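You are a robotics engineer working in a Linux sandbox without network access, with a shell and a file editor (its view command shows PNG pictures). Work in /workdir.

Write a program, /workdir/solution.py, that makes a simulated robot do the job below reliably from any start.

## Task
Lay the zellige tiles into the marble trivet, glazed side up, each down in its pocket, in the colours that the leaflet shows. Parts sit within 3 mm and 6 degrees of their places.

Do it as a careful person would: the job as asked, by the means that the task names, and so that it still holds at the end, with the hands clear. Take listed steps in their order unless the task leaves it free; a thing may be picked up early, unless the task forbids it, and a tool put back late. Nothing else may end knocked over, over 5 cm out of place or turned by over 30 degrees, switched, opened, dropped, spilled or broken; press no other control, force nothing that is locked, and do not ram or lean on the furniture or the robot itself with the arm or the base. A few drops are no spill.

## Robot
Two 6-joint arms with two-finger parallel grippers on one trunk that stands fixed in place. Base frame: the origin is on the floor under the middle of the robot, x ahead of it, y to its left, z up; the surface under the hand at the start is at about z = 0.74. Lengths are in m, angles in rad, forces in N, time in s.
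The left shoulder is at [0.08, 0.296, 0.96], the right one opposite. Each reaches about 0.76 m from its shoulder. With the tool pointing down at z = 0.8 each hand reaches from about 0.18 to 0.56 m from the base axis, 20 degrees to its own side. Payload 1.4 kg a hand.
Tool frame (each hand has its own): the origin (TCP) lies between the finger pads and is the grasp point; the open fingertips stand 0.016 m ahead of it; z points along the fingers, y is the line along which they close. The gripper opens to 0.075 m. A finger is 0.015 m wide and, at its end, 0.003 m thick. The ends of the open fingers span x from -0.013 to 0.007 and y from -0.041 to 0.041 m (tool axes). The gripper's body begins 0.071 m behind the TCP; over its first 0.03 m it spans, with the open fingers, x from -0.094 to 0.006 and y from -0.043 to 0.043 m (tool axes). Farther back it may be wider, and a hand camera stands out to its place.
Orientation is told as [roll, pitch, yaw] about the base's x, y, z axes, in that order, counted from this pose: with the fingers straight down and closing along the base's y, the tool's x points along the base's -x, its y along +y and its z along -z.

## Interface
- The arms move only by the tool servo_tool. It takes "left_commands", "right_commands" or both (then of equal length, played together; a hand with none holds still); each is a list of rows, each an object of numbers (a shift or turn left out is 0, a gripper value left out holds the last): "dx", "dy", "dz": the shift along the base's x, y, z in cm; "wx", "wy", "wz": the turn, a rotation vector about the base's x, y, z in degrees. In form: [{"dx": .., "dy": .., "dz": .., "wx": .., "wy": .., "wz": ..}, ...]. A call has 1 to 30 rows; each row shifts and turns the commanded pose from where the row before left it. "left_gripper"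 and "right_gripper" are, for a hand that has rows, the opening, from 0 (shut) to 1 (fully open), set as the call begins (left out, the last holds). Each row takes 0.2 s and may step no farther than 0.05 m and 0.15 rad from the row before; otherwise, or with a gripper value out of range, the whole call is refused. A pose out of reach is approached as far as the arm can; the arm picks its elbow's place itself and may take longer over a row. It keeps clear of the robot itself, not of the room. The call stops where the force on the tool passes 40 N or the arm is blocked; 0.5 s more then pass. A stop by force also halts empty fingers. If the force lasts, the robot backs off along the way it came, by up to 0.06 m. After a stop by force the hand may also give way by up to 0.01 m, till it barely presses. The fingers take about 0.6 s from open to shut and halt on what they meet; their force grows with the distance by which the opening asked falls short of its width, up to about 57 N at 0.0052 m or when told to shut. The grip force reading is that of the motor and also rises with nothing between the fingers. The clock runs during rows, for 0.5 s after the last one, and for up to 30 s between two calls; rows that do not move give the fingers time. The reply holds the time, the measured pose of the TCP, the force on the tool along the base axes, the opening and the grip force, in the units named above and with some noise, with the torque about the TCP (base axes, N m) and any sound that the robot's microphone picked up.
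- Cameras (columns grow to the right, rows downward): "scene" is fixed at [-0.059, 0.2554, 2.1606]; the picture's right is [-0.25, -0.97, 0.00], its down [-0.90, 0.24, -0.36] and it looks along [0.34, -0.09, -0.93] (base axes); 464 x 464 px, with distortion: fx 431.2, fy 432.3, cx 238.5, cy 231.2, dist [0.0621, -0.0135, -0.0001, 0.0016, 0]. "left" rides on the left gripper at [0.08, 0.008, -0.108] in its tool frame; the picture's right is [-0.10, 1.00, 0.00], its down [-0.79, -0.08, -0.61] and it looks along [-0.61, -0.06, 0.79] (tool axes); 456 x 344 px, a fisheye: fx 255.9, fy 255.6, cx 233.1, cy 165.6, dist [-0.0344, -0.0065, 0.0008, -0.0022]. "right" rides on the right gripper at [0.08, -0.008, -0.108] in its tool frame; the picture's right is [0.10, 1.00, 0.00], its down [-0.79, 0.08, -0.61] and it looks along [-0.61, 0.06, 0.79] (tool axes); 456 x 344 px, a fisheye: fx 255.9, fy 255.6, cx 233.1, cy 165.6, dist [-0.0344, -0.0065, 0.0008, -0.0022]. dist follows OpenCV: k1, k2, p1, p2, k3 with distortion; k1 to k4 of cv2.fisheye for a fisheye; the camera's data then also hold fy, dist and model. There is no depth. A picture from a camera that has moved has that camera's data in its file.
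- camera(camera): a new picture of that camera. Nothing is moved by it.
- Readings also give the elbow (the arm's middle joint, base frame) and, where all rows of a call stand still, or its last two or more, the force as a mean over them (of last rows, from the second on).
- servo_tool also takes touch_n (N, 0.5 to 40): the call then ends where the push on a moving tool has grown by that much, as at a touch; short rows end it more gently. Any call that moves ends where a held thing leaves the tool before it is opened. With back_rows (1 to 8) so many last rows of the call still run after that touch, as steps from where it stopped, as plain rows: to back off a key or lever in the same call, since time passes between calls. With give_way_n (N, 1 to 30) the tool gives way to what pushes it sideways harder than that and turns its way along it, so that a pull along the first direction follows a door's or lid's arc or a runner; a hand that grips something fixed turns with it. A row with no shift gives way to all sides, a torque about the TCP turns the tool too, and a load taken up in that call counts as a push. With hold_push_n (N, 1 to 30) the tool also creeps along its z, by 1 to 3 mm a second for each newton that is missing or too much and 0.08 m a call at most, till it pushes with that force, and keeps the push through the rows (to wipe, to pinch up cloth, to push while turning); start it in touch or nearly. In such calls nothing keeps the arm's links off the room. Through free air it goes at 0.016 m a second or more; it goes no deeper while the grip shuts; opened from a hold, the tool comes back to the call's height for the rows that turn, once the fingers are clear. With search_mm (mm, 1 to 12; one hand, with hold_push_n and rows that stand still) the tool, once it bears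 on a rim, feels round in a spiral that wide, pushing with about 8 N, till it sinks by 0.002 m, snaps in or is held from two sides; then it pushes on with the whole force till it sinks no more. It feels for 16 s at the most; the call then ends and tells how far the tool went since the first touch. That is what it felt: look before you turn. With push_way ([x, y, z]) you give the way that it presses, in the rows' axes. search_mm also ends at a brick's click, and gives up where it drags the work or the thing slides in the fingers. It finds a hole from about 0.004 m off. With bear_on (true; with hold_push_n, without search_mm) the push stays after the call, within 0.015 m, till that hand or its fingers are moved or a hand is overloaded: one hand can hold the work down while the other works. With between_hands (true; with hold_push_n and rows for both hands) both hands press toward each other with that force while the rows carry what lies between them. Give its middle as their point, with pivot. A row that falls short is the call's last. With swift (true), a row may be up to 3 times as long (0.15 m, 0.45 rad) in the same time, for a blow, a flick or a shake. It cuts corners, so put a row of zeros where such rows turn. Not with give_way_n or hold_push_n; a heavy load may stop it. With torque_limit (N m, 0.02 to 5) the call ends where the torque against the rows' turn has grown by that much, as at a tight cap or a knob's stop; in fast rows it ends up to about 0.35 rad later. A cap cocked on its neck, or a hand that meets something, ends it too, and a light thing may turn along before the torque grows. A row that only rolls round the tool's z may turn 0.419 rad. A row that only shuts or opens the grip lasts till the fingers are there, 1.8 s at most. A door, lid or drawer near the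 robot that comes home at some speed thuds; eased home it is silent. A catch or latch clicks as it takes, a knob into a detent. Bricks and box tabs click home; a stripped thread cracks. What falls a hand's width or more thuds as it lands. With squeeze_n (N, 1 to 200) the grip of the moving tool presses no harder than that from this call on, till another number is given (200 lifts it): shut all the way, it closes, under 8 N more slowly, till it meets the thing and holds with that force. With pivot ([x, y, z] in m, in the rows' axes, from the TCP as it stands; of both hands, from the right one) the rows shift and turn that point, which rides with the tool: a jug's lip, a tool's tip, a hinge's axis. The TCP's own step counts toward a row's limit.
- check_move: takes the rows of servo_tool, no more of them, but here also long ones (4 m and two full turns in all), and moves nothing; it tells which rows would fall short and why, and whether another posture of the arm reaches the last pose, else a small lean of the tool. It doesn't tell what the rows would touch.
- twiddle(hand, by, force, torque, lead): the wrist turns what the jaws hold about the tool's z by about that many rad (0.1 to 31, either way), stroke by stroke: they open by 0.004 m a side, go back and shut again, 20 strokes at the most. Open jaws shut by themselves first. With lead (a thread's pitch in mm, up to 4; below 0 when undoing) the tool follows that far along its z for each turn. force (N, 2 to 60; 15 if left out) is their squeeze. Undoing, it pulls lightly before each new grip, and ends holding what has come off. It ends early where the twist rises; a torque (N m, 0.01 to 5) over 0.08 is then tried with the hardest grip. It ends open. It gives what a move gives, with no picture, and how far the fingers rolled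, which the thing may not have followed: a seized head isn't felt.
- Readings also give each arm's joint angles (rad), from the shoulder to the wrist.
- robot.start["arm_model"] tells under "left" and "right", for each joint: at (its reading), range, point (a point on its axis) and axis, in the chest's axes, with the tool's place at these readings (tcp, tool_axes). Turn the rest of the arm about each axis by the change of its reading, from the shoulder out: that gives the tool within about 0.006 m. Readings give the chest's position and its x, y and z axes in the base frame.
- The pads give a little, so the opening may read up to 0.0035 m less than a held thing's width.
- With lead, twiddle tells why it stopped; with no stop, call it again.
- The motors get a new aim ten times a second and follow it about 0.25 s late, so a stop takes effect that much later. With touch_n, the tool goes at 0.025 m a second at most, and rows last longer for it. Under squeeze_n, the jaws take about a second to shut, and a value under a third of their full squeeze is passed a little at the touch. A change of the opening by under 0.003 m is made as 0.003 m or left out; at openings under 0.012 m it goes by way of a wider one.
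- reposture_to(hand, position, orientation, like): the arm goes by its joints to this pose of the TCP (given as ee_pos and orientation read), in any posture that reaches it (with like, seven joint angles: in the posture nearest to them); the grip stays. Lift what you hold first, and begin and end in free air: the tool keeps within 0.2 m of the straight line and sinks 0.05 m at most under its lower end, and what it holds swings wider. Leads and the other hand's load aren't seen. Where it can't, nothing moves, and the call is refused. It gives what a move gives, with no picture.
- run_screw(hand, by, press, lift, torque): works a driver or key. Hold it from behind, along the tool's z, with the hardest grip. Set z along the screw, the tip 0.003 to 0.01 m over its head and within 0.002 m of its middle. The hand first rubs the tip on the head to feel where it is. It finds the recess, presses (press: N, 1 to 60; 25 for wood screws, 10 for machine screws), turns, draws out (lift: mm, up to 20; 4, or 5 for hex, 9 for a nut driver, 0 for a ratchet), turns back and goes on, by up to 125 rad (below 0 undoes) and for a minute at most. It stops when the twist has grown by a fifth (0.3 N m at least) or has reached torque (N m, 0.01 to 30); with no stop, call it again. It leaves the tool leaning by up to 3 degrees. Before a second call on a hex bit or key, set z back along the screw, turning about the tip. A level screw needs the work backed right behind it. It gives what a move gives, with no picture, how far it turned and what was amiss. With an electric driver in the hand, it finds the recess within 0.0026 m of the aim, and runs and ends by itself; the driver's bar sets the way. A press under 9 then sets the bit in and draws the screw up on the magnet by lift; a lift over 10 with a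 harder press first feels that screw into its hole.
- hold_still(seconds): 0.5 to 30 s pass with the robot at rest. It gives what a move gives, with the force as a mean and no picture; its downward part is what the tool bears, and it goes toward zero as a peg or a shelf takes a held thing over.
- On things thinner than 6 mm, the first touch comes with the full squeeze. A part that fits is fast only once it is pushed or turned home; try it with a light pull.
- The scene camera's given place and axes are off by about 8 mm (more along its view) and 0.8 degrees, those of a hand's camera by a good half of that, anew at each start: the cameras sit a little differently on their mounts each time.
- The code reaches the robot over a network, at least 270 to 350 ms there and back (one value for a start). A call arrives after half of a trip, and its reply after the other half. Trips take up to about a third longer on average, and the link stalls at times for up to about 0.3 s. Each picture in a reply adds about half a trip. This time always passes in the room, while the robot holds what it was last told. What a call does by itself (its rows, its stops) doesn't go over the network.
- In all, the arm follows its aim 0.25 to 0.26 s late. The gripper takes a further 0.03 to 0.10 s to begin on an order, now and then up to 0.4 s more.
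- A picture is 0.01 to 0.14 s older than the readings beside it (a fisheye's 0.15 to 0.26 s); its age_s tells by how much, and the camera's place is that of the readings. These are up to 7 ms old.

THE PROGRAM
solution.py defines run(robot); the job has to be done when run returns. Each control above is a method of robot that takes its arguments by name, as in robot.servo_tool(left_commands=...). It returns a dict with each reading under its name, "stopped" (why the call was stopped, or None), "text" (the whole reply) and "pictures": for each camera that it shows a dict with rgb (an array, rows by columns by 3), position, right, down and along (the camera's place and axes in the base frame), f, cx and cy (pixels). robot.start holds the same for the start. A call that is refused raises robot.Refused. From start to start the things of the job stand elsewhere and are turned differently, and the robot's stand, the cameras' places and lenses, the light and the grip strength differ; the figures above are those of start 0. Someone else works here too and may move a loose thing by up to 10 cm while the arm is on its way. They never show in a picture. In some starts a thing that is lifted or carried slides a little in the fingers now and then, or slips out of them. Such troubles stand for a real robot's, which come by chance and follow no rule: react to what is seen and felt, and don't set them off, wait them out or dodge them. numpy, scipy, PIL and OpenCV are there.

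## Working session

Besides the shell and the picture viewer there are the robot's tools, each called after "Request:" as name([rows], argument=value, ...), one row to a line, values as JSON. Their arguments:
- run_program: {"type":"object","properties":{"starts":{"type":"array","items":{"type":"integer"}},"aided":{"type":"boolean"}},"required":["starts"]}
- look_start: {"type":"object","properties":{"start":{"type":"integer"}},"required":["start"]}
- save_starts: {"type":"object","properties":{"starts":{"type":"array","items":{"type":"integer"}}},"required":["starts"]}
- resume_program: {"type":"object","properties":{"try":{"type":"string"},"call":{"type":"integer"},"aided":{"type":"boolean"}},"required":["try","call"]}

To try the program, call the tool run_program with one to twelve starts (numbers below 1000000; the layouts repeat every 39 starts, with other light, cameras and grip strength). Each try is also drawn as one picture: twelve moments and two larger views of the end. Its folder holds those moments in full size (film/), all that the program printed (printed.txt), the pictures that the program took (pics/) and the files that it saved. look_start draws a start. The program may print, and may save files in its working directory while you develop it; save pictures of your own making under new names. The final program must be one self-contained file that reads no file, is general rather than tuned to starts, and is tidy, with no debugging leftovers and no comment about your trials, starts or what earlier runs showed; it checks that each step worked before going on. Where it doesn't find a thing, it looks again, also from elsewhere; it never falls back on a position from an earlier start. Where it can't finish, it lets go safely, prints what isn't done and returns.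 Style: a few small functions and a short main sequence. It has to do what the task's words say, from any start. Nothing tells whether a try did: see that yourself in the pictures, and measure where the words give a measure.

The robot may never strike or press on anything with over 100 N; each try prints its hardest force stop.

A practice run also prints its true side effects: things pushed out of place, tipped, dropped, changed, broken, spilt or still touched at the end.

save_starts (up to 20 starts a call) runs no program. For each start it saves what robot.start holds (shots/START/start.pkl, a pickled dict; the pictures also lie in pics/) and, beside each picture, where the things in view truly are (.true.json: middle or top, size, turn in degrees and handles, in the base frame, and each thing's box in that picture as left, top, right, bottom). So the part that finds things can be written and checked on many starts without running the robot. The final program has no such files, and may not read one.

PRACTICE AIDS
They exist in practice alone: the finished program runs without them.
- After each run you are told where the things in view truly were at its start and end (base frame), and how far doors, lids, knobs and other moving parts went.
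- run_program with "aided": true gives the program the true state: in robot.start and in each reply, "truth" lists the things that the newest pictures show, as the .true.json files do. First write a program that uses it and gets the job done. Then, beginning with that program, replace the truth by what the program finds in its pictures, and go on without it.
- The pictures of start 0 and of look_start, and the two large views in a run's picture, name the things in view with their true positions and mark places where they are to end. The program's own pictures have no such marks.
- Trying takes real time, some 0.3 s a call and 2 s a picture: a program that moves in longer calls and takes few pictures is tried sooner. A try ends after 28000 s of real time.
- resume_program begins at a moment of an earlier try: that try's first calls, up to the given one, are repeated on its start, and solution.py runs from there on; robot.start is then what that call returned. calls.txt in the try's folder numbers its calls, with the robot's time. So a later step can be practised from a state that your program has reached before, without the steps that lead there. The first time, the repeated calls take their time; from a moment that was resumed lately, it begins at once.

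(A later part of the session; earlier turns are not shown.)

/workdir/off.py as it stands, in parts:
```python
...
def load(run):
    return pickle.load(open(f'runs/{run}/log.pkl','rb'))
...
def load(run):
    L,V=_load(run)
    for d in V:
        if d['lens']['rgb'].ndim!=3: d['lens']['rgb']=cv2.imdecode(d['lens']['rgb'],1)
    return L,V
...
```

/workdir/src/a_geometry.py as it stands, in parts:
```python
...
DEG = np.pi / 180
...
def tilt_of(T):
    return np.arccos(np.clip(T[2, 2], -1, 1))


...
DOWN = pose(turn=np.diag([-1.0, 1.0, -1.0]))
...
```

```bash
cd /workdir; cat plan4.py; cat plan5.py; cat ed.py; cat tr.sh; cat stat.py; cat sl1.py; cat m1.py; cat off.py; ls runs | tail -5; nproc
```

```text
from off import *
import glob,json
from multiprocessing import Pool
class R: 
    start=pickle.load(open('shots/0/start.pkl','rb')); Refused=Exception
import lib
def setup(s):
    job=Job(R); things={}
    for f in glob.glob(f'shots/{s}/**/*.true.json',recursive=True):
        tr=json.load(open(f)); tr=tr if isinstance(tr,list) else tr.get('things',tr)
        for t in tr: things[tuple(t['centre'])]=t
    t=[t for t in things.values() if 'trivet' in t['name']][0]
    job.trivet=job.trivet_at_first=level(np.array(t['centre'])+(0,0,.01),t['yaw']*DEG)
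    job.tiles=[Tile(t['name'][:-5],'red',level(np.array(t['centre'])+(0,0,.0085),t['yaw']*DEG)) for t in things.values() if 'tile' in t['name']]
    return job
def f(s):
    job=setup(s)
    job.grips={shape:[Grip(arm,*hold,lean) for arm in job.arms for hold in holds for lean in np.r_[0,10,20,27,30:50:2]*DEG] for shape,holds in HOLDS.items()}
    def need(T): 
        far=sorted(job.pockets,key=lambda p:-(T@p.seat)[0,3])[:4]
        return [round(min((g.lean/DEG for g in job.puts(p,T)),default=99)) for p in far]
    o=f'{s} {job.trivet[:2,3]*1e3} y{wrap(yaw_of(job.trivet),np.pi)/DEG:.0f} {need(job.trivet)}'
    if max(need(job.trivet))>34:
        for turn in (0,12,-12,24,-24):
            g=stepped(job.trivet,np.array([-.043,0,0,0,0,turn*DEG])); o+=f' | {turn} {need(g)[:2]} c{min(outside(g,t.pose[:3,3]) for t in job.tiles)*1e3:.0f}'
    return o
if __name__=='__main__': print('\n'.join(Pool(2).map(f,range(39))))
from plan4 import *
def f(s):
    job=setup(s); g=job.handy_place(); o=f'{s} {apart(g,job.trivet)*1e3:.0f} {step_to(job.trivet,g)[5]/DEG:.0f}'
    o+=' max %d'%max(min(((k.cost+v[0],k.lean/DEG) for k,v in job.puts(p,g).items()),default=(0,180))[1] for p in job.pockets)
    if apart(g,job.trivet):
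        for arm in job.arms:
            def stop(T,**k): raise StopIteration(tilt_of(T@DOWN)/DEG)
            arm.travel=stop
            try: job.pinch(arm,g)
            except StopIteration as e: o+=' pinch%.0f'%e.args[0]
            except Trouble: o+=' NOPINCH'
    for p in ((.68,0),(.72,.15),(.68,-.1)):
        try: slanting_view(job.arms,np.r_[p,.77])
        except Trouble: o+=f' noview{p}'
    return o
print(' | '.join(Pool(2).map(f,range(39))))
def sub(f,a,b,n=1):
    s=open(f).read(); assert s.count(a)==n,(f,a,s.count(a)); open(f,'w').write(s.replace(a,b))
def between(f,a,b,new):
    s=open(f).read(); i=s.index(a); k=s.index(b,i) if b else len(s); open(f,'w').write(s[:i]+new+s[k:])
A,B,C,D,E,F=[f'src/{x}.py' for x in 'a_geometry b_vision c_find d_arm e_plan f_job'.split()]
# usage: tr.sh run [context lines]
grep -v '^       \|^    trivet' runs/$1/trace.txt | grep -B${2:-4} TROUBLE | cut -c1-${3:-200}
import re,sys,glob,collections,numpy as np
pre=sys.argv[1]
for f in sorted(glob.glob(f'runs/{pre}*/trace.txt')):
    felt=collections.defaultdict(list); ins=[]; lined=[]; offs=[]; cur=None; tv=[]
    for l in open(f):
        m=re.match(r't=\d+ call \d+ (\w)\w+ lean (\d+) w\d+ (\w+) (\w+)',l)
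        if m: cur=m.groups()
        m=re.match(r'   felt (\S+) F (\S+)',l)
        if m: felt[cur[2][:3]+cur[3][0]].append(m[1]+('' if float(m[2])>4 else '?'))
        m=re.match(r'   insert (\w+) \[(.*?)\]',l)
        if m: ins.append(('' if m[1]=='True' else 'X')+m[2].split()[2])
        m=re.match(r'   lined (\d)',l)
        if m: lined.append(m[1])
        m=re.match(r'    offset_in v\d+ (\S+) \[(.*?)\]',l)
        if m: v=[float(x) for x in m[2].split()]; offs.append(f'{m[1][1:]}/{np.hypot(v[0],v[1]):.1f}')
        m=re.match(r'    trivet (\S+)',l)
        if m: tv.append(float(m[1]))
    print(f.split('/')[1]); 
    if felt: print('  felt',' | '.join(k+' '+' '.join(v) for k,v in felt.items()))
    print('  ins',*ins); print('  lined',''.join(lined),' trivet share min',np.sort(tv)[:4]); print('  off',*offs)
from off import *
import sys
for run in sys.argv[1:]:
    M=pickle.load(open(f'runs/{run}/moves.pkl','rb')); print(run); n=0
    for m in M:
        if 'slide_trivet' in m['who'][:3] and (m['who'][0]=='slide_trivet' or m['options'].get('squeeze_n')):
            print(m['call'],'LR'[m['side']<0],m['n'],'tip',apply(m['tool'],TIP)*1e3,'aim-tool',step_to(m['tool'],m['aim'])[:3]*1e3,'F',np.array(m['force']),f"w{m['w']*1e3:.1f}",'LEFT' if 'left the tool' in m['text'] else ''); n+=1
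            if n>=int(24): break
from off import *
import sys
run=sys.argv[1]; a,b=map(int,sys.argv[2:4]); L,V=load(run)
M=pickle.load(open(f'runs/{run}/moves.pkl','rb'))
for m in M:
    if a<=m['call']<=b: print(m['call'],'LR'[m['side']<0],m['n'],m['rest'],'<'.join(m['who'][1:4]),'tip',apply(m['tool'],TIP)*1e3,'aim-tool',step_to(m['tool'],m['aim'])[:3]*1e3,'F',np.array(m['force']),f"w{m['w']*1e3:.1f}",[l[:90] for l in m['text'].splitlines() if 'stopped' in l or 'sound' in l or 'finger_force' in l and ('left' in l)==(m['side']>0)])
for k,d in enumerate(V):
    if a<=d['call']<=b and d['truth']:
        t=min([t for t in d['truth'] if 'tile' in t['name']],key=lambda t:np.linalg.norm(np.array(t['centre'])-d['tool'][:3,3])); print('view',k,'call',d['call'],d['who'],t['name'],np.array(t['centre'])*1e3,t['yaw'],t['tilt'],'tip',apply(d['tool'],TIP)*1e3)
from lib import *
import pickle
U=np.array([1e3]*3+[1/DEG]*3)
np.set_printoptions(precision=1,suppress=True,linewidth=200)
def load(run):
    return pickle.load(open(f'runs/{run}/log.pkl','rb'))
def mkview(d):
    v=View(d['lens'],d['white']); v.camera=d['camera']; v.reading=d['reading']; v.opening=d['opening']; hide_hand(v,d['tool'],d['opening']); v.d=d; return v
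def P(T): return f"{T[:3,3]*1e3} y{yaw_of(T)/DEG:.0f} t{tilt_of(T)/DEG:.0f}"
def crop(v,shape,Ts,size=70,k=4,img=None,gain=1):
    c=v.pixels(Ts[0][:3,3]); img=v.lens['rgb'] if img is None else img
    M=np.array([[k,0,k*(size/2-c[0])],[0,k,k*(size/2-c[1])]]); im=cv2.warpAffine(np.clip(np.float32(img)*gain,0,255).astype(np.uint8),M,(size*k,size*k),flags=cv2.INTER_CUBIC)
    if im.ndim==2: im=np.dstack([im]*3)
    for T,col in zip(Ts,[(255,255,255),(255,0,255),(0,255,255)]):
        for p in (v.pixels(apply(T,silhouette(shape,T,v)[:,0]))-c+size/2)*k: cv2.circle(im,(int(round(p[0])),int(round(p[1]))),1,col,-1)
    return im
def sheet(ims,n,f='v/a.png'):
    ims=list(ims); ims+=[ims[0]*0]*(-len(ims)%n); cv2.imwrite(f,np.vstack([np.hstack(ims[i:i+n]) for i in range(0,len(ims),n)])[...,::-1])
_load=load
def load(run):
    L,V=_load(run)
    for d in V:
        if d['lens']['rgb'].ndim!=3: d['lens']['rgb']=cv2.imdecode(d['lens']['rgb'],1)
    return L,V
DATA=['016_start28']+[f'017_start{s}' for s in (0,11,14,21,30,31,37,38)]
def true_trivet(d):
    t=[t for t in d['truth'] if 'trivet' in t['name']][0]; return level(np.array(t['centre'])+(0,0,.01),t['yaw']*DEG)
def crop(v,shape,Ts,size=130,k=2,gain=1,foot=True):
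    c=v.pixels(apply(Ts[0],(0,0,-.006))); img=np.float32(v.lens['rgb'])*gain
    M=np.array([[k,0,k*(size/2-c[0])],[0,k,k*(size/2-c[1])]]); im=cv2.warpAffine(np.clip(img,0,255).astype(np.uint8),M,(size*k,size*k),flags=cv2.INTER_CUBIC)
    for T,col in zip(Ts,[(0,255,255),(255,0,255),(255,255,255)]):
        for p in (v.pixels(apply(T,lines_in_sight(v,shape,T,foot)[:,0]))-c+size/2)*k: cv2.circle(im,(int(round(p[0])),int(round(p[1]))),k//3,col,-1)
    return im
027_start37
028_start10
028_start21
028_start24
028_start33
2
```

```bash
cd /workdir; cat lib.py | head -20; time python3 plan4.py
```

```text
import glob as _g, os as _o
exec(''.join(open(f).read() for f in sorted(_g.glob(_o.path.dirname(_o.path.abspath(__file__))+'/src/*.py'))))
np.set_printoptions(precision=3,suppress=True,linewidth=170)
0 [510. 130.] y-78 [27, 27, 20, 0]
1 [560.  80.] y-78 [36, 42, 32, 27] | 0 [27, 34] c79 | 12 [34, 27] c79 | -12 [30, 30] c83 | 24 [32, 30] c90 | -24 [32, 27] c74
2 [510.  30.] y-78 [30, 32, 27, 20]
3 [510.  30.] y-78 [30, 32, 27, 20]
4 [560.  30.] y-78 [40, 44, 38, 32] | 0 [32, 34] c79 | 12 [36, 30] c87 | -12 [34, 32] c85 | 24 [36, 27] c90 | -24 [36, 27] c80
5 [510.  30.] y-78 [30, 32, 27, 20]
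6 [476. 110.] y14 [27, 20, 20, 20]
7 [550.  97.] y-3 [99, 36, 27, 34] | 0 [38, 27] c97 | 12 [36, 27] c90 | -12 [40, 30] c84 | 24 [32, 27] c68 | -24 [42, 27] c67
8 [510. -20.] y-78 [36, 27, 30, 27] | 0 [27, 20] c79 | 12 [20, 27] c85 | -12 [27, 0] c85 | 24 [27, 20] c90 | -24 [27, 27] c79
9 [493.  15.] y1 [42, 30, 27, 20] | 0 [32, 27] c117 | 12 [30, 20] c114 | -12 [34, 27] c96 | 24 [27, 20] c99 | -24 [30, 20] c91
10 [560. -20.] y-78 [46, 38, 40, 40] | 0 [36, 27] c79 | 12 [30, 34] c85 | -12 [34, 27] c85 | 24 [32, 27] c90 | -24 [32, 32] c79
11 [510.  30.] y-78 [30, 32, 27, 20]
12 [560. 130.] y-78 [32, 36, 27, 27] | 0 [27, 27] c79 | 12 [30, 27] c85 | -12 [27, 27] c85 | 24 [27, 34] c90 | -24 [27, 20] c79
13 [510.  30.] y-78 [30, 32, 27, 20]
14 [510.  30.] y-78 [30, 32, 27, 20]
15 [515. -87.] y-11 [38, 27, 32, 27] | 0 [27, 20] c64 | 12 [30, 20] c65 | -12 [27, 27] c54 | 24 [34, 27] c57 | -24 [20, 20] c36
16 [510.  80.] y-78 [27, 32, 27, 0]
17 [510.  30.] y-78 [30, 32, 27, 20]
18 [560. -20.] y-78 [46, 38, 40, 40] | 0 [36, 27] c79 | 12 [30, 34] c85 | -12 [34, 27] c85 | 24 [32, 27] c90 | -24 [32, 32] c79
19 [560. -20.] y-78 [46, 38, 40, 40] | 0 [36, 27] c79 | 12 [30, 34] c87 | -12 [34, 27] c85 | 24 [32, 27] c90 | -24 [32, 32] c80
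20 [510.  30.] y-78 [30, 32, 27, 20]
21 [601. 114.] y-5 [99, 99, 38, 44] | 0 [99, 38] c82 | 12 [46, 34] c89 | -12 [99, 40] c65 | 24 [44, 32] c87 | -24 [99, 32] c60
22 [560.  30.] y-78 [40, 44, 38, 32] | 0 [32, 34] c79 | 12 [36, 30] c87 | -12 [34, 32] c85 | 24 [36, 27] c90 | -24 [36, 27] c80
23 [510.  80.] y-78 [27, 32, 27, 0]
24 [559.  35.] y-2 [99, 42, 34, 42] | 0 [46, 34] c118 | 12 [42, 30] c115 | -12 [99, 36] c100 | 24 [38, 30] c101 | -24 [42, 30] c107
25 [403.  34.] y-2 [27, 20, 0, 0]
26 [510.  30.] y-78 [30, 32, 27, 20]
27 [560. -20.] y-78 [46, 38, 40, 40] | 0 [36, 27] c93 | 12 [30, 34] c89 | -12 [34, 27] c85 | 24 [32, 27] c90 | -24 [32, 32] c93
28 [478. -75.] y4 [34, 27, 20, 27]
29 [510. -70.] y-78 [30, 27, 27, 30]
30 [490. -98.] y-9 [32, 20, 27, 20]
31 [510. -70.] y-78 [30, 27, 27, 30]
32 [508.  11.] y1 [46, 34, 27, 27] | 0 [36, 27] c114 | 12 [32, 27] c103 | -12 [36, 27] c95 | 24 [27, 27] c94 | -24 [30, 20] c92
33 [430.  16.] y3 [27, 20, 0, 0]
34 [464.   3.] y-12 [34, 27, 20, 20]
35 [560.  30.] y-78 [40, 44, 38, 32] | 0 [32, 34] c79 | 12 [36, 30] c79 | -12 [34, 32] c79 | 24 [36, 27] c86 | -24 [36, 27] c80
36 [459. -59.] y-5 [30, 20, 27, 0]
37 [510.  30.] y-78 [30, 32, 27, 20]
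38 [510. 130.] y-78 [27, 27, 20, 0]
real	0m6.631s
user	0m11.299s
sys	0m0.298s
```

```bash
cd /workdir; ls shots/24 shots/24/pics; python3 -c "
import cv2,numpy as np,glob
ims=[cv2.imread(glob.glob(f'shots/{s}/pics/*scene.png')[0])[120:330,60:420] for s in (21,24,7,9,15,32)]
ims=[cv2.resize(i,None,fx=2,fy=2,interpolation=cv2.INTER_CUBIC) for i in ims]
cv2.imwrite('v/a.png',np.vstack([np.hstack(ims[i:i+2]) for i in (0,2,4)]))"
```

```text
shots/24:
pics
start.pkl

shots/24/pics:
000_left.json
000_left.png
000_left.true.json
000_right.json
000_right.png
000_right.true.json
000_scene.json
000_scene.png
000_scene.true.json
```

View /workdir/v/a.png

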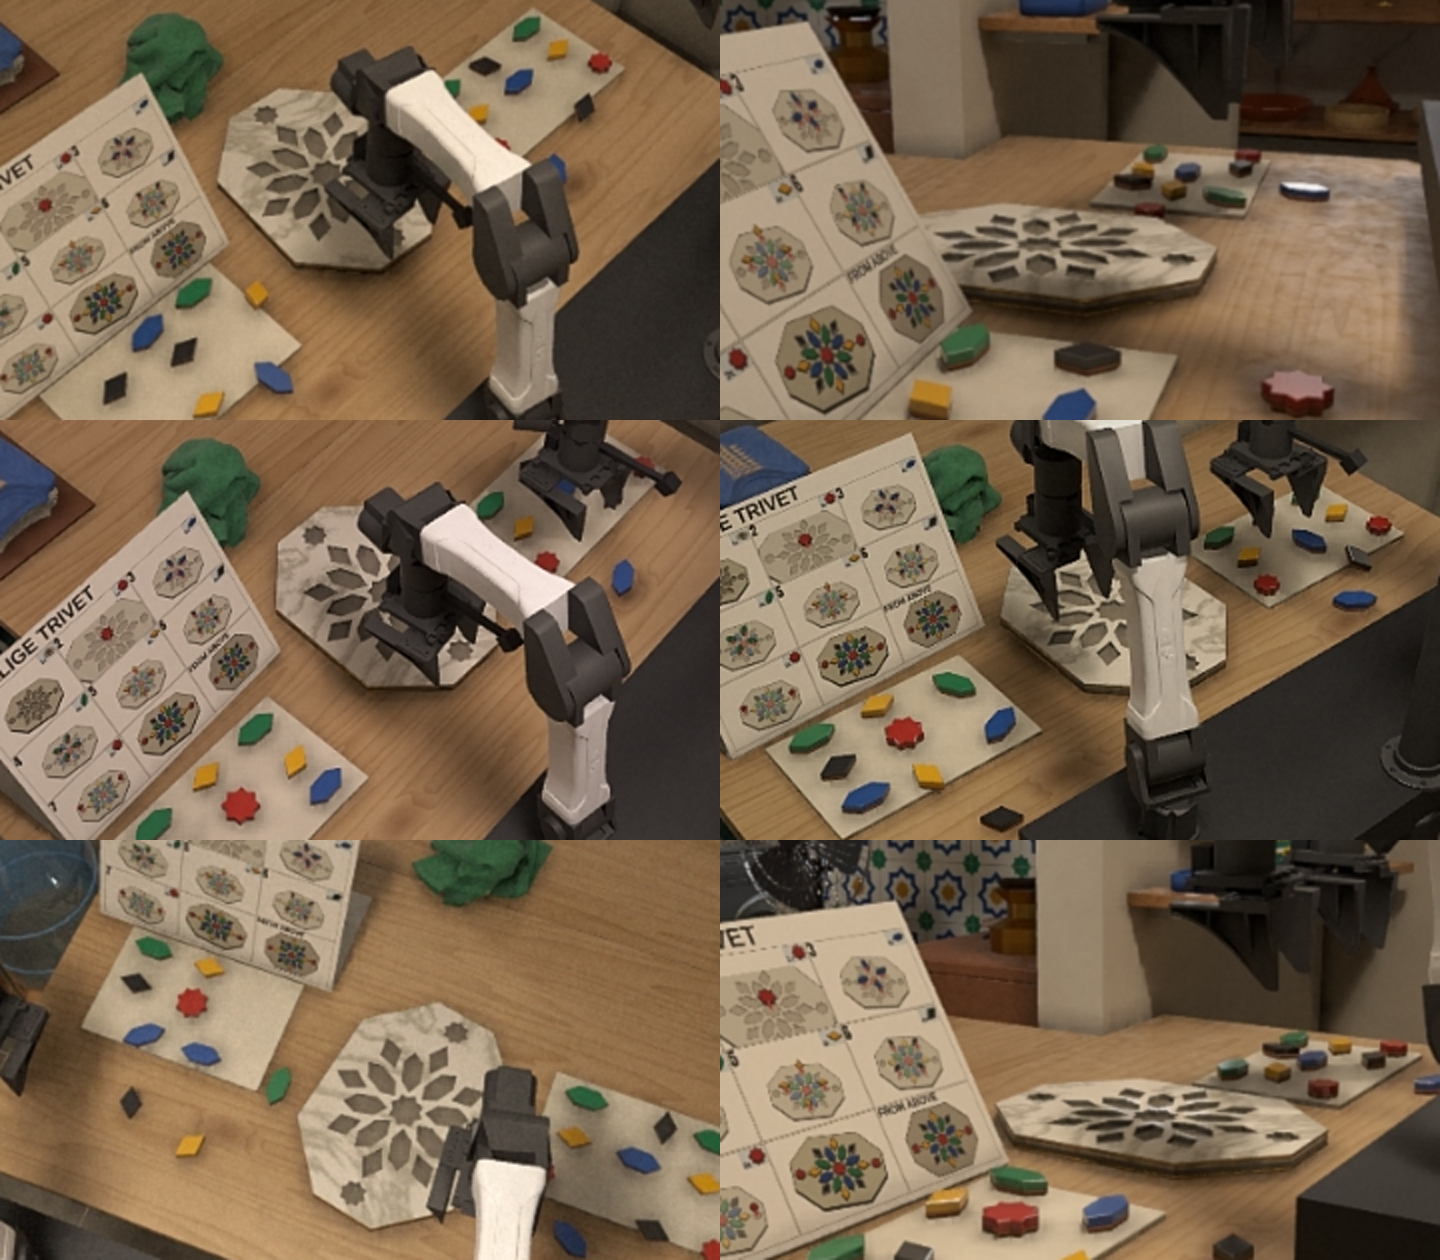

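```bash
cd /workdir; cat > plan7.py <<'E'
from plan4 import *
for s in (7,9,15,21,24,32,10,1,8):
    things={}
    for f in glob.glob(f'shots/{s}/**/*.true.json',recursive=True):
        tr=json.load(open(f)); tr=tr if isinstance(tr,list) else tr.get('things',tr)
        for t in tr: things[tuple(t['centre'])]=t
    print(s,[(t['name'],t['centre'],t.get('size'),t['yaw']) for t in things.values() if 'tile' not in t['name']], sorted({t['centre'][2] for t in things.values() if 'tile' in t['name']}))
E
python3 plan7.py; grep -A22 '^survey' runs/028_start24/trace.txt | head -30; grep -A22 '^survey' runs/028_start21/trace.txt | head -22
```

```text
7 [('marble trivet', [0.55, 0.097, 0.75], [0.37, 0.276, 0.02], 177.0)] [0.748, 0.756]
9 [('marble trivet', [0.493, 0.015, 0.75], [0.37, 0.276, 0.02], 1.0)] [0.748, 0.756]
15 [('marble trivet', [0.515, -0.087, 0.75], [0.37, 0.276, 0.02], 169.0)] [0.748, 0.756]
21 [('marble trivet', [0.601, 0.114, 0.75], [0.37, 0.276, 0.02], -5.0)] [0.748, 0.754, 0.756]
24 [('marble trivet', [0.559, 0.035, 0.75], [0.37, 0.276, 0.02], 178.0)] [0.748, 0.756]
32 [('marble trivet', [0.508, 0.011, 0.75], [0.37, 0.276, 0.02], -179.0)] [0.748, 0.752, 0.756]
10 [('marble trivet', [0.56, -0.02, 0.75], [0.37, 0.276, 0.02], -78.0)] [0.748, 0.752, 0.753, 0.756]
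1 [('marble trivet', [0.56, 0.08, 0.75], [0.37, 0.276, 0.02], -78.0)] [0.748, 0.754, 0.756]
8 [('marble trivet', [0.51, -0.02, 0.75], [0.37, 0.276, 0.02], -78.0)] [0.748, 0.753, 0.756]
survey: loose 19 laid 0 trivet [553.6  32.3 760. ] y178 t0 call 60 v13
       blue petal [ 289.7 -311.2  759.9] y-12 t0
       black diamond [ 521.8 -273.1  759.9] y3 t0
       blue petal [406.4 392.8 760.1] y87 t0
       black diamond [425.2 288.6 760.2] y15 t0
       yellow diamond [ 456.5 -243.9  760. ] y92 t0
       yellow diamond [515.8 391.9 759.9] y140 t0
       blue petal [ 460.7 -340.6  760.3] y87 t0
       red small star [ 391.2 -467.1  760.2] y-3 t0
       black diamond [ 385.2 -389.8  760.1] y96 t0
       yellow diamond [ 525.2 -329.8  760.2] y141 t0
       blue petal [394.4 497.5 760.1] y88 t0
       yellow diamond [290.3 382.6 760. ] y118 t0
       green petal [529.3 300.5 760.5] y87 t0
       green petal [ 529.9 -441.3  760.5] y88 t0
       green petal [ 388.  -227.8  760.4] y151 t0
       black diamond [451.7 499.8 760.1] y83 t0
       red small star [ 467.8 -161.   759.9] y28 t0
       red large star [255.  291.4 759.9] y3 t0
       green petal [532.2 495.7 760.6] y90 t0
    trivet 0.97 [ 0.5 -0.2 -0.1  0.1  0.  -0. ]
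    trivet 0.96 [ 0.   0.2 -0.2  0.1  0.  -0.1]
   lined 2 el1.17 [2.  0.6 1.  0.1] [ 0.5  0.6 -1.2  0.1]
--
survey: loose 19 laid 0 trivet [524.4  33.4 760. ] y179 t0 call 176 v42
       blue petal [ 289.9 -311.2  759.9] y168 t0
       yellow diamond [ 456.8 -243.9  759.8] y93 t0
       yellow diamond [517.7 390.7 760.2] y139 t0
       blue petal [406.7 392.1 760. ] y87 t0
       blue petal [ 460.2 -341.1  760.4] y87 t0
survey: loose 19 laid 0 trivet [596.8 117.3 760. ] y175 t0 call 60 v13
       black diamond [540.7 579.9 760.1] y104 t0
       black diamond [516.5 474.6 760. ] y96 t0
       yellow diamond [ 513.8 -136.1  760.1] y94 t0
       blue petal [393.  415.4 760. ] y26 t0
       blue petal [ 345.  -135.8  759.8] y135 t0
       blue petal [577.4 491.6 760.3] y104 t0
       yellow diamond [ 516.  -331.5  760.4] y90 t0
       black diamond [ 576.6 -224.3  760.4] y43 t0
       yellow diamond [509.1 339.5 760.1] y122 t0
       yellow diamond [428.3 505.7 760.3] y86 t0
       blue petal [ 516.2 -230.2  760.3] y89 t0
       red small star [ 443.1 -106.4  760.2] y-3 t0
       black diamond [ 400.3 -270.9  760. ] y116 t0
       red small star [ 447.2 -358.   760.2] y-3 t0
       green petal [ 580.9 -338.1  759.9] y89 t0
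       green petal [433.6 609.2 760.5] y146 t0
       green petal [ 582.4 -135.6  760.6] y89 t0
       red large star [280.2 475.2 760.1] y17 t0
       green petal [581.5 399.9 760.3] y87 t0
    trivet 0.98 [ 0.6 -0.6 -0.4  0.1 -0.  -0.1]
    trivet 0.98 [-0.5  0.5  0.4  0.1 -0.  -0.1]
```

```bash
cd /workdir; python3 sl1.py 028_start10 028_start24 | cut -c1-150 | head -36; grep -h 'slid\|pinch' runs/028_start10/trace.txt runs/028_start24/trace.txt runs/027*/trace.txt
```

```text
028_start10
78 L 15 tip [449.4 150.2 756.6] aim-tool [-5.  -1.1 10. ] F [  7.7  -1.4 -16.6] w16.1 
78 R 15 tip [ 597.9 -173.2  759.8] aim-tool [-4.2 -1.1  8. ] F [11.4  3.  -9. ] w16.1 
79 L 1 tip [450.1 150.9 754.1] aim-tool [-0.7 -0.6  2.5] F [ 5.7 -1.8 -3. ] w16.1 
79 R 1 tip [ 597.5 -173.1  757.8] aim-tool [ 0.3 -0.1  2. ] F [ 3.2 -0.1 -3.3] w16.1 
80 L 0 tip [450.2 151.2 753.6] aim-tool [-0.8 -0.9  3. ] F [-0.7  0.1 -0.5] w32.2 
80 R 0 tip [ 597.7 -173.3  757.9] aim-tool [0.1 0.1 1.9] F [-1.7 -0.2 -0.6] w31.9 
028_start24
78 L 15 tip [517.6 160.7 765.9] aim-tool [-1.9 -1.1  2.4] F [ 4.6 -1.9 -2.2] w0.0 
78 R 15 tip [504.1 -96.  764.2] aim-tool [1.4 2.7 2. ] F [ 5.1  2.6 -2. ] w0.0 
79 L 1 tip [516.2 161.7 764.7] aim-tool [ 1.3 -1.   1.2] F [ 1.2 -1.1 -1.4] w0.0 
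79 R 1 tip [505.1 -96.4 764.9] aim-tool [-1.   0.4 -0.7] F [-2.3 -1.3 -0.4] w0.0 
80 L 0 tip [516.7 161.  764.9] aim-tool [ 0.8 -0.3  1. ] F [-2.2  0.7 -0.2] w16.0 
80 R 0 tip [504.  -96.8 764.2] aim-tool [ 0.1  0.8 -0. ] F [ 3.2  2.3 -1.4] w16.0 
100 L 15 tip [526.  158.9 758.6] aim-tool [-9.7  0.6  8.3] F [ 12.   -1.5 -10.3] w21.6 
100 R 15 tip [522.  -90.9 757.4] aim-tool [-14.4  -3.3   7.9] F [ 11.8   4.3 -11.8] w22.4 
101 L 1 tip [528.  159.4 756.7] aim-tool [-1.9 -0.6  1.9] F [-1.6 -0.7 -2.2] w21.6 
101 R 1 tip [523.7 -90.6 755.7] aim-tool [-1.5 -0.3  1.8] F [ 7.1  1.6 -2.5] w22.4 
102 L 0 tip [526.9 160.3 756.8] aim-tool [-0.9 -1.4  1.8] F [ 1.6 -1.  -0.9] w38.6 
102 R 0 tip [523.9 -91.2 755.1] aim-tool [-1.7  0.3  2.4] F [-0.7 -0.4 -1.5] w38.4 
125 L 15 tip [525.  158.3 758.2] aim-tool [-8.8 -1.1  9. ] F [ 11.5  -0.8 -11.4] w21.8 
125 R 15 tip [520.7 -91.4 758.9] aim-tool [-13.1  -3.    7.6] F [ 12.3   4.  -10.2] w21.6 
126 L 1 tip [526.7 159.3 756.2] aim-tool [-1.5 -1.1  2. ] F [ 2.5  0.3 -4.2] w21.8 
126 R 1 tip [522.5 -91.5 756.9] aim-tool [-1.6  0.   2. ] F [-4.8 -2.7 -4.9] w21.6 
127 L 0 tip [527.  160.  755.8] aim-tool [-1.7 -1.8  2.5] F [-0.4  0.7 -0.3] w37.8 
127 R 0 tip [522.6 -91.9 756.3] aim-tool [-1.7  0.4  2.6] F [-0.1  0.5 -0.3] w37.5 
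192 L 15 tip [525.  158.3 757.4] aim-tool [-9.7  1.2  8.7] F [  9.4  -2.1 -11.1] w22.4 
192 R 15 tip [520.3 -91.1 758.4] aim-tool [-12.5  -2.4   7.6] F [ 12.6   2.7 -10.1] w21.6 
193 L 1 tip [526.6 158.8 755.3] aim-tool [-1.5 -0.5  2.1] F [-4.8  1.7 -4.9] w22.1 
193 R 1 tip [522.2 -91.3 756.7] aim-tool [-1.8  0.2  1.7] F [-2.3 -2.4 -5.5] w21.6 
194 L 0 tip [526.8 159.4 754.9] aim-tool [-1.7 -1.1  2.5] F [ 0.2 -0.8  0.6] w38.1 
194 R 0 tip [522.3 -91.8 756.2] aim-tool [-1.9  0.7  2.2] F [0.6 0.1 0.8] w37.8 
   pinch left w16.1 lean 10
   pinch right w16.1 lean 20
slid [563.4 -11.  760. ] y103 t0 -> [523.5 -10.5 760. ] y114 t0 goal [518.  -11.7 760. ] y115 t0
   pinch left w22.1 lean 20
   pinch right w22.1 lean 20
slid [553.6  32.3 760. ] y178 t0 -> [525.1  34.1 760. ] y179 t0 goal [508.4  32.7 760. ] y178 t0
   pinch left w21.6 lean 10
   pinch right w23.0 lean 10
slid [525.1  34.1 760. ] y179 t0 -> [524.8  34.2 760. ] y179 t0 goal [508.4  32.7 760. ] y178 t0
   pinch left w22.4 lean 10
   pinch right w21.6 lean 10
slid [524.8  34.2 760. ] y179 t0 -> [522.9  34.1 760. ] y179 t0 goal [508.4  32.7 760. ] y178 t0
   pinch left w22.7 lean 10
   pinch right w21.6 lean 10
slid [524.4  33.4 760. ] y179 t0 -> [522.5  33.8 760. ] y179 t0 goal [508.4  32.7 760. ] y178 t0
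   pinch left w21.6 lean 10
   pinch right w21.8 lean 10
slid [522.5  33.8 760. ] y179 t0 -> [522.8  34.2 760. ] y179 t0 goal [508.4  32.7 760. ] y178 t0
   pinch left w21.6 lean 10
   pinch right w22.4 lean 10
slid [522.8  34.2 760. ] y179 t0 -> [522.8  34.4 760. ] y179 t0 goal [508.4  32.7 760. ] y178 t0
slid [563.3 -11.7 760. ] y103 t0 -> [484.4  -9.8 760. ] y102 t0 goal [481.  -11.1 760. ] y103 t0
slid [484.1 -11.2 760. ] y102 t0 -> [510.4 -10.6 760. ] y100 t0 goal [531.  -11.1 760. ] y103 t0
slid [513.6 -11.4 760. ] y99 t0 -> [512.2 -11.1 760. ] y99 t0 goal [531.  -11.1 760. ] y103 t0
slid [512.2 -11.1 760. ] y99 t0 -> [512.6 -11.4 760. ] y99 t0 goal [531.  -11.1 760. ] y103 t0
    self.slide_to(shifted(self.trivet_at_first, x=-30 * MM))
  File "solution.py", line 1319, in slide_to
    self.slide_trivet(goal)
  File "solution.py", line 1296, in slide_trivet
    holds = {arm: self.pinch(arm, pocket, goal @ inv(start)) for arm, pocket in self.handles().items()}
  File "solution.py", line 1291, in pinch
slid [597.5 116.9 760. ] y175 t0 -> [595.5 117.4 760. ] y175 t0 goal [487.  116.3 760. ] y175 t0
slid [595.5 117.4 760. ] y175 t0 -> [593.2 117.5 760. ] y176 t0 goal [487.  116.3 760. ] y175 t0
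slid [593.2 117.5 760. ] y176 t0 -> [586.4 119.2 760. ] y179 t0 goal [487.  116.3 760. ] y175 t0
```

```bash
cd /workdir; python3 stat.py 028 | grep -v '^  off' | cut -c1-420; python3 stat.py 027 | grep 'felt\|^0' | cut -c1-300
```

```text
028_start10
  felt redl -0.8 | blup 0.7 -0.6 2.7? | grep 0.0 -1.0 1.4 -0.9 -1.8 -0.6 0.2 | yeld -0.3 4.3 -0.6 | blad 0.7 -0.8 1.3 -0.8 | reds 1.5 1.3
  ins 0.2 -0.6 -0.9 X8.4 X1.5 X8.6 1.7 -0.2 -0.1 0.5 -0.2 -0.8 -0.3 0.2 -0.8 -0.2 0.7 -0.5 0.5 0.3 -0.1 -0.2
  lined 2225212222522432422422224412252222232414222321  trivet share min [0.61 0.61 0.62 0.63]
028_start21
  felt redl 1.4? -0.7? | blup -0.8 -0.5 0.7 1.2 0.5 -0.0 0.2 -0.6 | grep 0.5 1.1
  ins 0.2 -1. -0.8 0.1 X3.7 X8.2 -0.9 -0.1
  lined 32222222212123162224121112335222  trivet share min [0.77 0.77 0.77 0.77]
028_start24
  felt redl -1.3 -0.2? | blup -1.2 0.3 -0.5 2.6 -0.7 | grep 0.8 1.8 -0.1 0.8 | yeld 0.5 0.7 0.9 2.0? | blad 0.7 1.1 2.5 1.1 | reds 2.3
  ins -0.3 -1.4 -0.8 -1.2 -0.1 0.4 -0.3 -0.3 -0. -0.6 -1.1 0.4 X9.9 X8.6 -0.6 -0.9 -0.5 0.3 0.3 0.2
  lined 2211211122221121221222222214222326232344232322221323  trivet share min [0.62 0.63 0.64 0.65]
028_start33
  felt redl -1.7? | blup -3.0 1.7 -1.4 -1.1? | grep 0.1 0.7 0.6 | yeld 1.4 1.0 0.6 3.1 | blad 3.0 1.2 | reds 2.7 3.4?
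  ins 0.3 -3. -0.9 -1.7 -1.5 0.5 -2.2 -1.3 -0.4 -0.7 -1.2 -1.1 -0.8 -0.4 -2.1 -0.3 1.7 2.1 1.2
  lined 22222222212322222222121323232624212223  trivet share min [0.52 0.54 0.56 0.59]
027_start10
  felt redl 0.2 -0.0 | blup 1.0 1.1? -1.1 -1.6 | grep -1.6 1.0 -0.7 -0.8 -0.4 0.3 | yeld -0.6 1.2 0.3 | blad -0.2 -1.0 0.1 -1.1
027_start21
  felt redl -0.3 | blup -1.5 -1.0 -0.3 -0.3 | grep -1.6 -1.2 -2.6 | yeld 0.4 -0.9 -0.1 | blad -1.1 -2.6 0.8
027_start33
  felt redl -2.9? | blup 0.5 -3.8 -3.2 -2.0? | grep -2.9 -0.5 -2.8 | yeld -0.9 -1.6 -2.6 1.9 | blad 1.5 -2.9 | reds -1.9 -0.5?
027_start37
  felt redl 1.0 | blup -0.9 -1.2? 0.6 -0.6 | grep 0.6 0.2 -0.2 -0.5 | yeld 1.5 1.3 -1.1 | blad -0.1 0.3 0.0 -0.2 | reds 3.0 0.6 -0.8
```

```bash
cd /workdir; cat > m2.py <<'E'
from off import *
import sys,glob
rows=[]
for f in sorted(glob.glob('runs/02[5-9]*/moves.pkl')+glob.glob('runs/03*/moves.pkl')):
    M=pickle.load(open(f,'rb'))
    for a,m in zip(M,M[1:]):
        if 'push_down' in m['who'][:3] and 'feel_top' in m['who'][:4]:
            rows.append((m['force'][2],a['force'][2],(m['tool']-a['tool'])[2,3]*1e3,m['q'][3],tilt_of(m['tool']@DOWN)/DEG,np.hypot(*(m['tool']-a['tool'])[:2,3])*1e3,f.split('/')[1],m['call'],[l for l in m['text'].splitlines() if 'push' in l]))
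rows.sort(key=lambda r:r[0]); print(len(rows))
for r in rows[:24]+rows[24::14]: print('F %.1f before %.1f dz %.1f el %.2f lean %.0f side %.1f'%r[:6],*r[6:])
E
python3 m2.py | cut -c1-260
```

```text
137
F 0.5 before 2.0 dz -7.8 el 2.56 lean 39 side 2.1 028_start24 623 []
F 0.7 before 1.4 dz -8.7 el 2.57 lean 10 side 0.6 027_start37 173 []
F 1.0 before 2.7 dz -6.8 el 2.34 lean 27 side 0.7 028_start21 434 []
F 1.1 before 0.5 dz -9.5 el 2.48 lean 10 side 1.3 027_start33 176 []
F 1.3 before 0.4 dz -10.7 el 2.35 lean 10 side 0.5 028_start33 68 []
F 1.4 before 2.1 dz -10.0 el 2.28 lean 27 side 0.8 028_start21 478 []
F 1.9 before 1.0 dz -8.9 el 2.61 lean 20 side 0.3 028_start24 258 []
F 2.0 before 2.6 dz -7.6 el 2.53 lean 27 side 0.2 027_start10 207 []
F 2.1 before 2.2 dz -6.4 el 2.42 lean 31 side 1.0 028_start33 581 []
F 2.5 before 2.0 dz -5.7 el 2.65 lean 34 side 1.2 028_start10 180 []
F 2.9 before 0.8 dz -25.4 el 2.50 lean 27 side 1.1 028_start21 396 []
F 3.0 before 2.1 dz -8.8 el 2.47 lean 35 side 4.6 027_start33 611 []
F 3.0 before 1.4 dz -9.3 el 2.48 lean 10 side 0.3 028_start33 175 []
F 3.1 before 1.2 dz -11.3 el 2.35 lean 10 side 0.5 027_start33 68 []
F 4.4 before 2.2 dz -5.3 el 2.13 lean 20 side 0.4 027_start37 620 []
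F 4.5 before 2.3 dz -7.7 el 2.52 lean 44 side 5.3 028_start21 685 []
F 4.6 before 1.2 dz -7.9 el 2.50 lean 27 side 0.8 027_start10 418 []
F 5.1 before 0.9 dz -7.1 el 2.09 lean 27 side 0.6 028_start10 696 []
F 5.4 before 1.9 dz -6.1 el 2.21 lean 27 side 0.2 028_start24 735 []
F 5.6 before 1.8 dz -6.9 el 1.62 lean 35 side 4.3 028_start10 415 []
F 5.9 before 1.6 dz -7.4 el 1.29 lean 20 side 0.0 028_start33 383 []
F 6.1 before 1.0 dz -8.1 el 0.92 lean 20 side 1.3 027_start33 256 []
F 6.2 before 2.3 dz -7.2 el 2.47 lean 44 side 4.8 028_start24 500 []
F 6.4 before 1.0 dz -6.7 el 2.29 lean 34 side 2.2 027_start37 195 []
F 6.5 before 1.8 dz -8.8 el 1.75 lean 35 side 1.6 027_start37 478 []
F 7.2 before 2.0 dz -9.2 el 1.64 lean 20 side 0.8 028_start10 92 []
F 7.5 before 0.2 dz -7.1 el 0.78 lean 20 side 0.8 027_start21 248 []
F 7.9 before 1.8 dz -9.7 el 1.52 lean 10 side 0.5 027_start33 345 []
F 8.2 before 0.5 dz -9.9 el 1.67 lean 10 side 0.6 027_start33 396 []
F 8.4 before 1.5 dz -9.4 el 1.24 lean 10 side 1.5 028_start33 472 []
F 8.7 before 0.3 dz -7.7 el 1.11 lean 10 side 0.9 028_start21 747 []
F 9.1 before 1.2 dz -6.6 el 1.42 lean 20 side 0.6 027_start10 608 []
F 11.9 before 2.7 dz -9.7 el 1.08 lean 20 side 0.7 027_start10 303 []
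```

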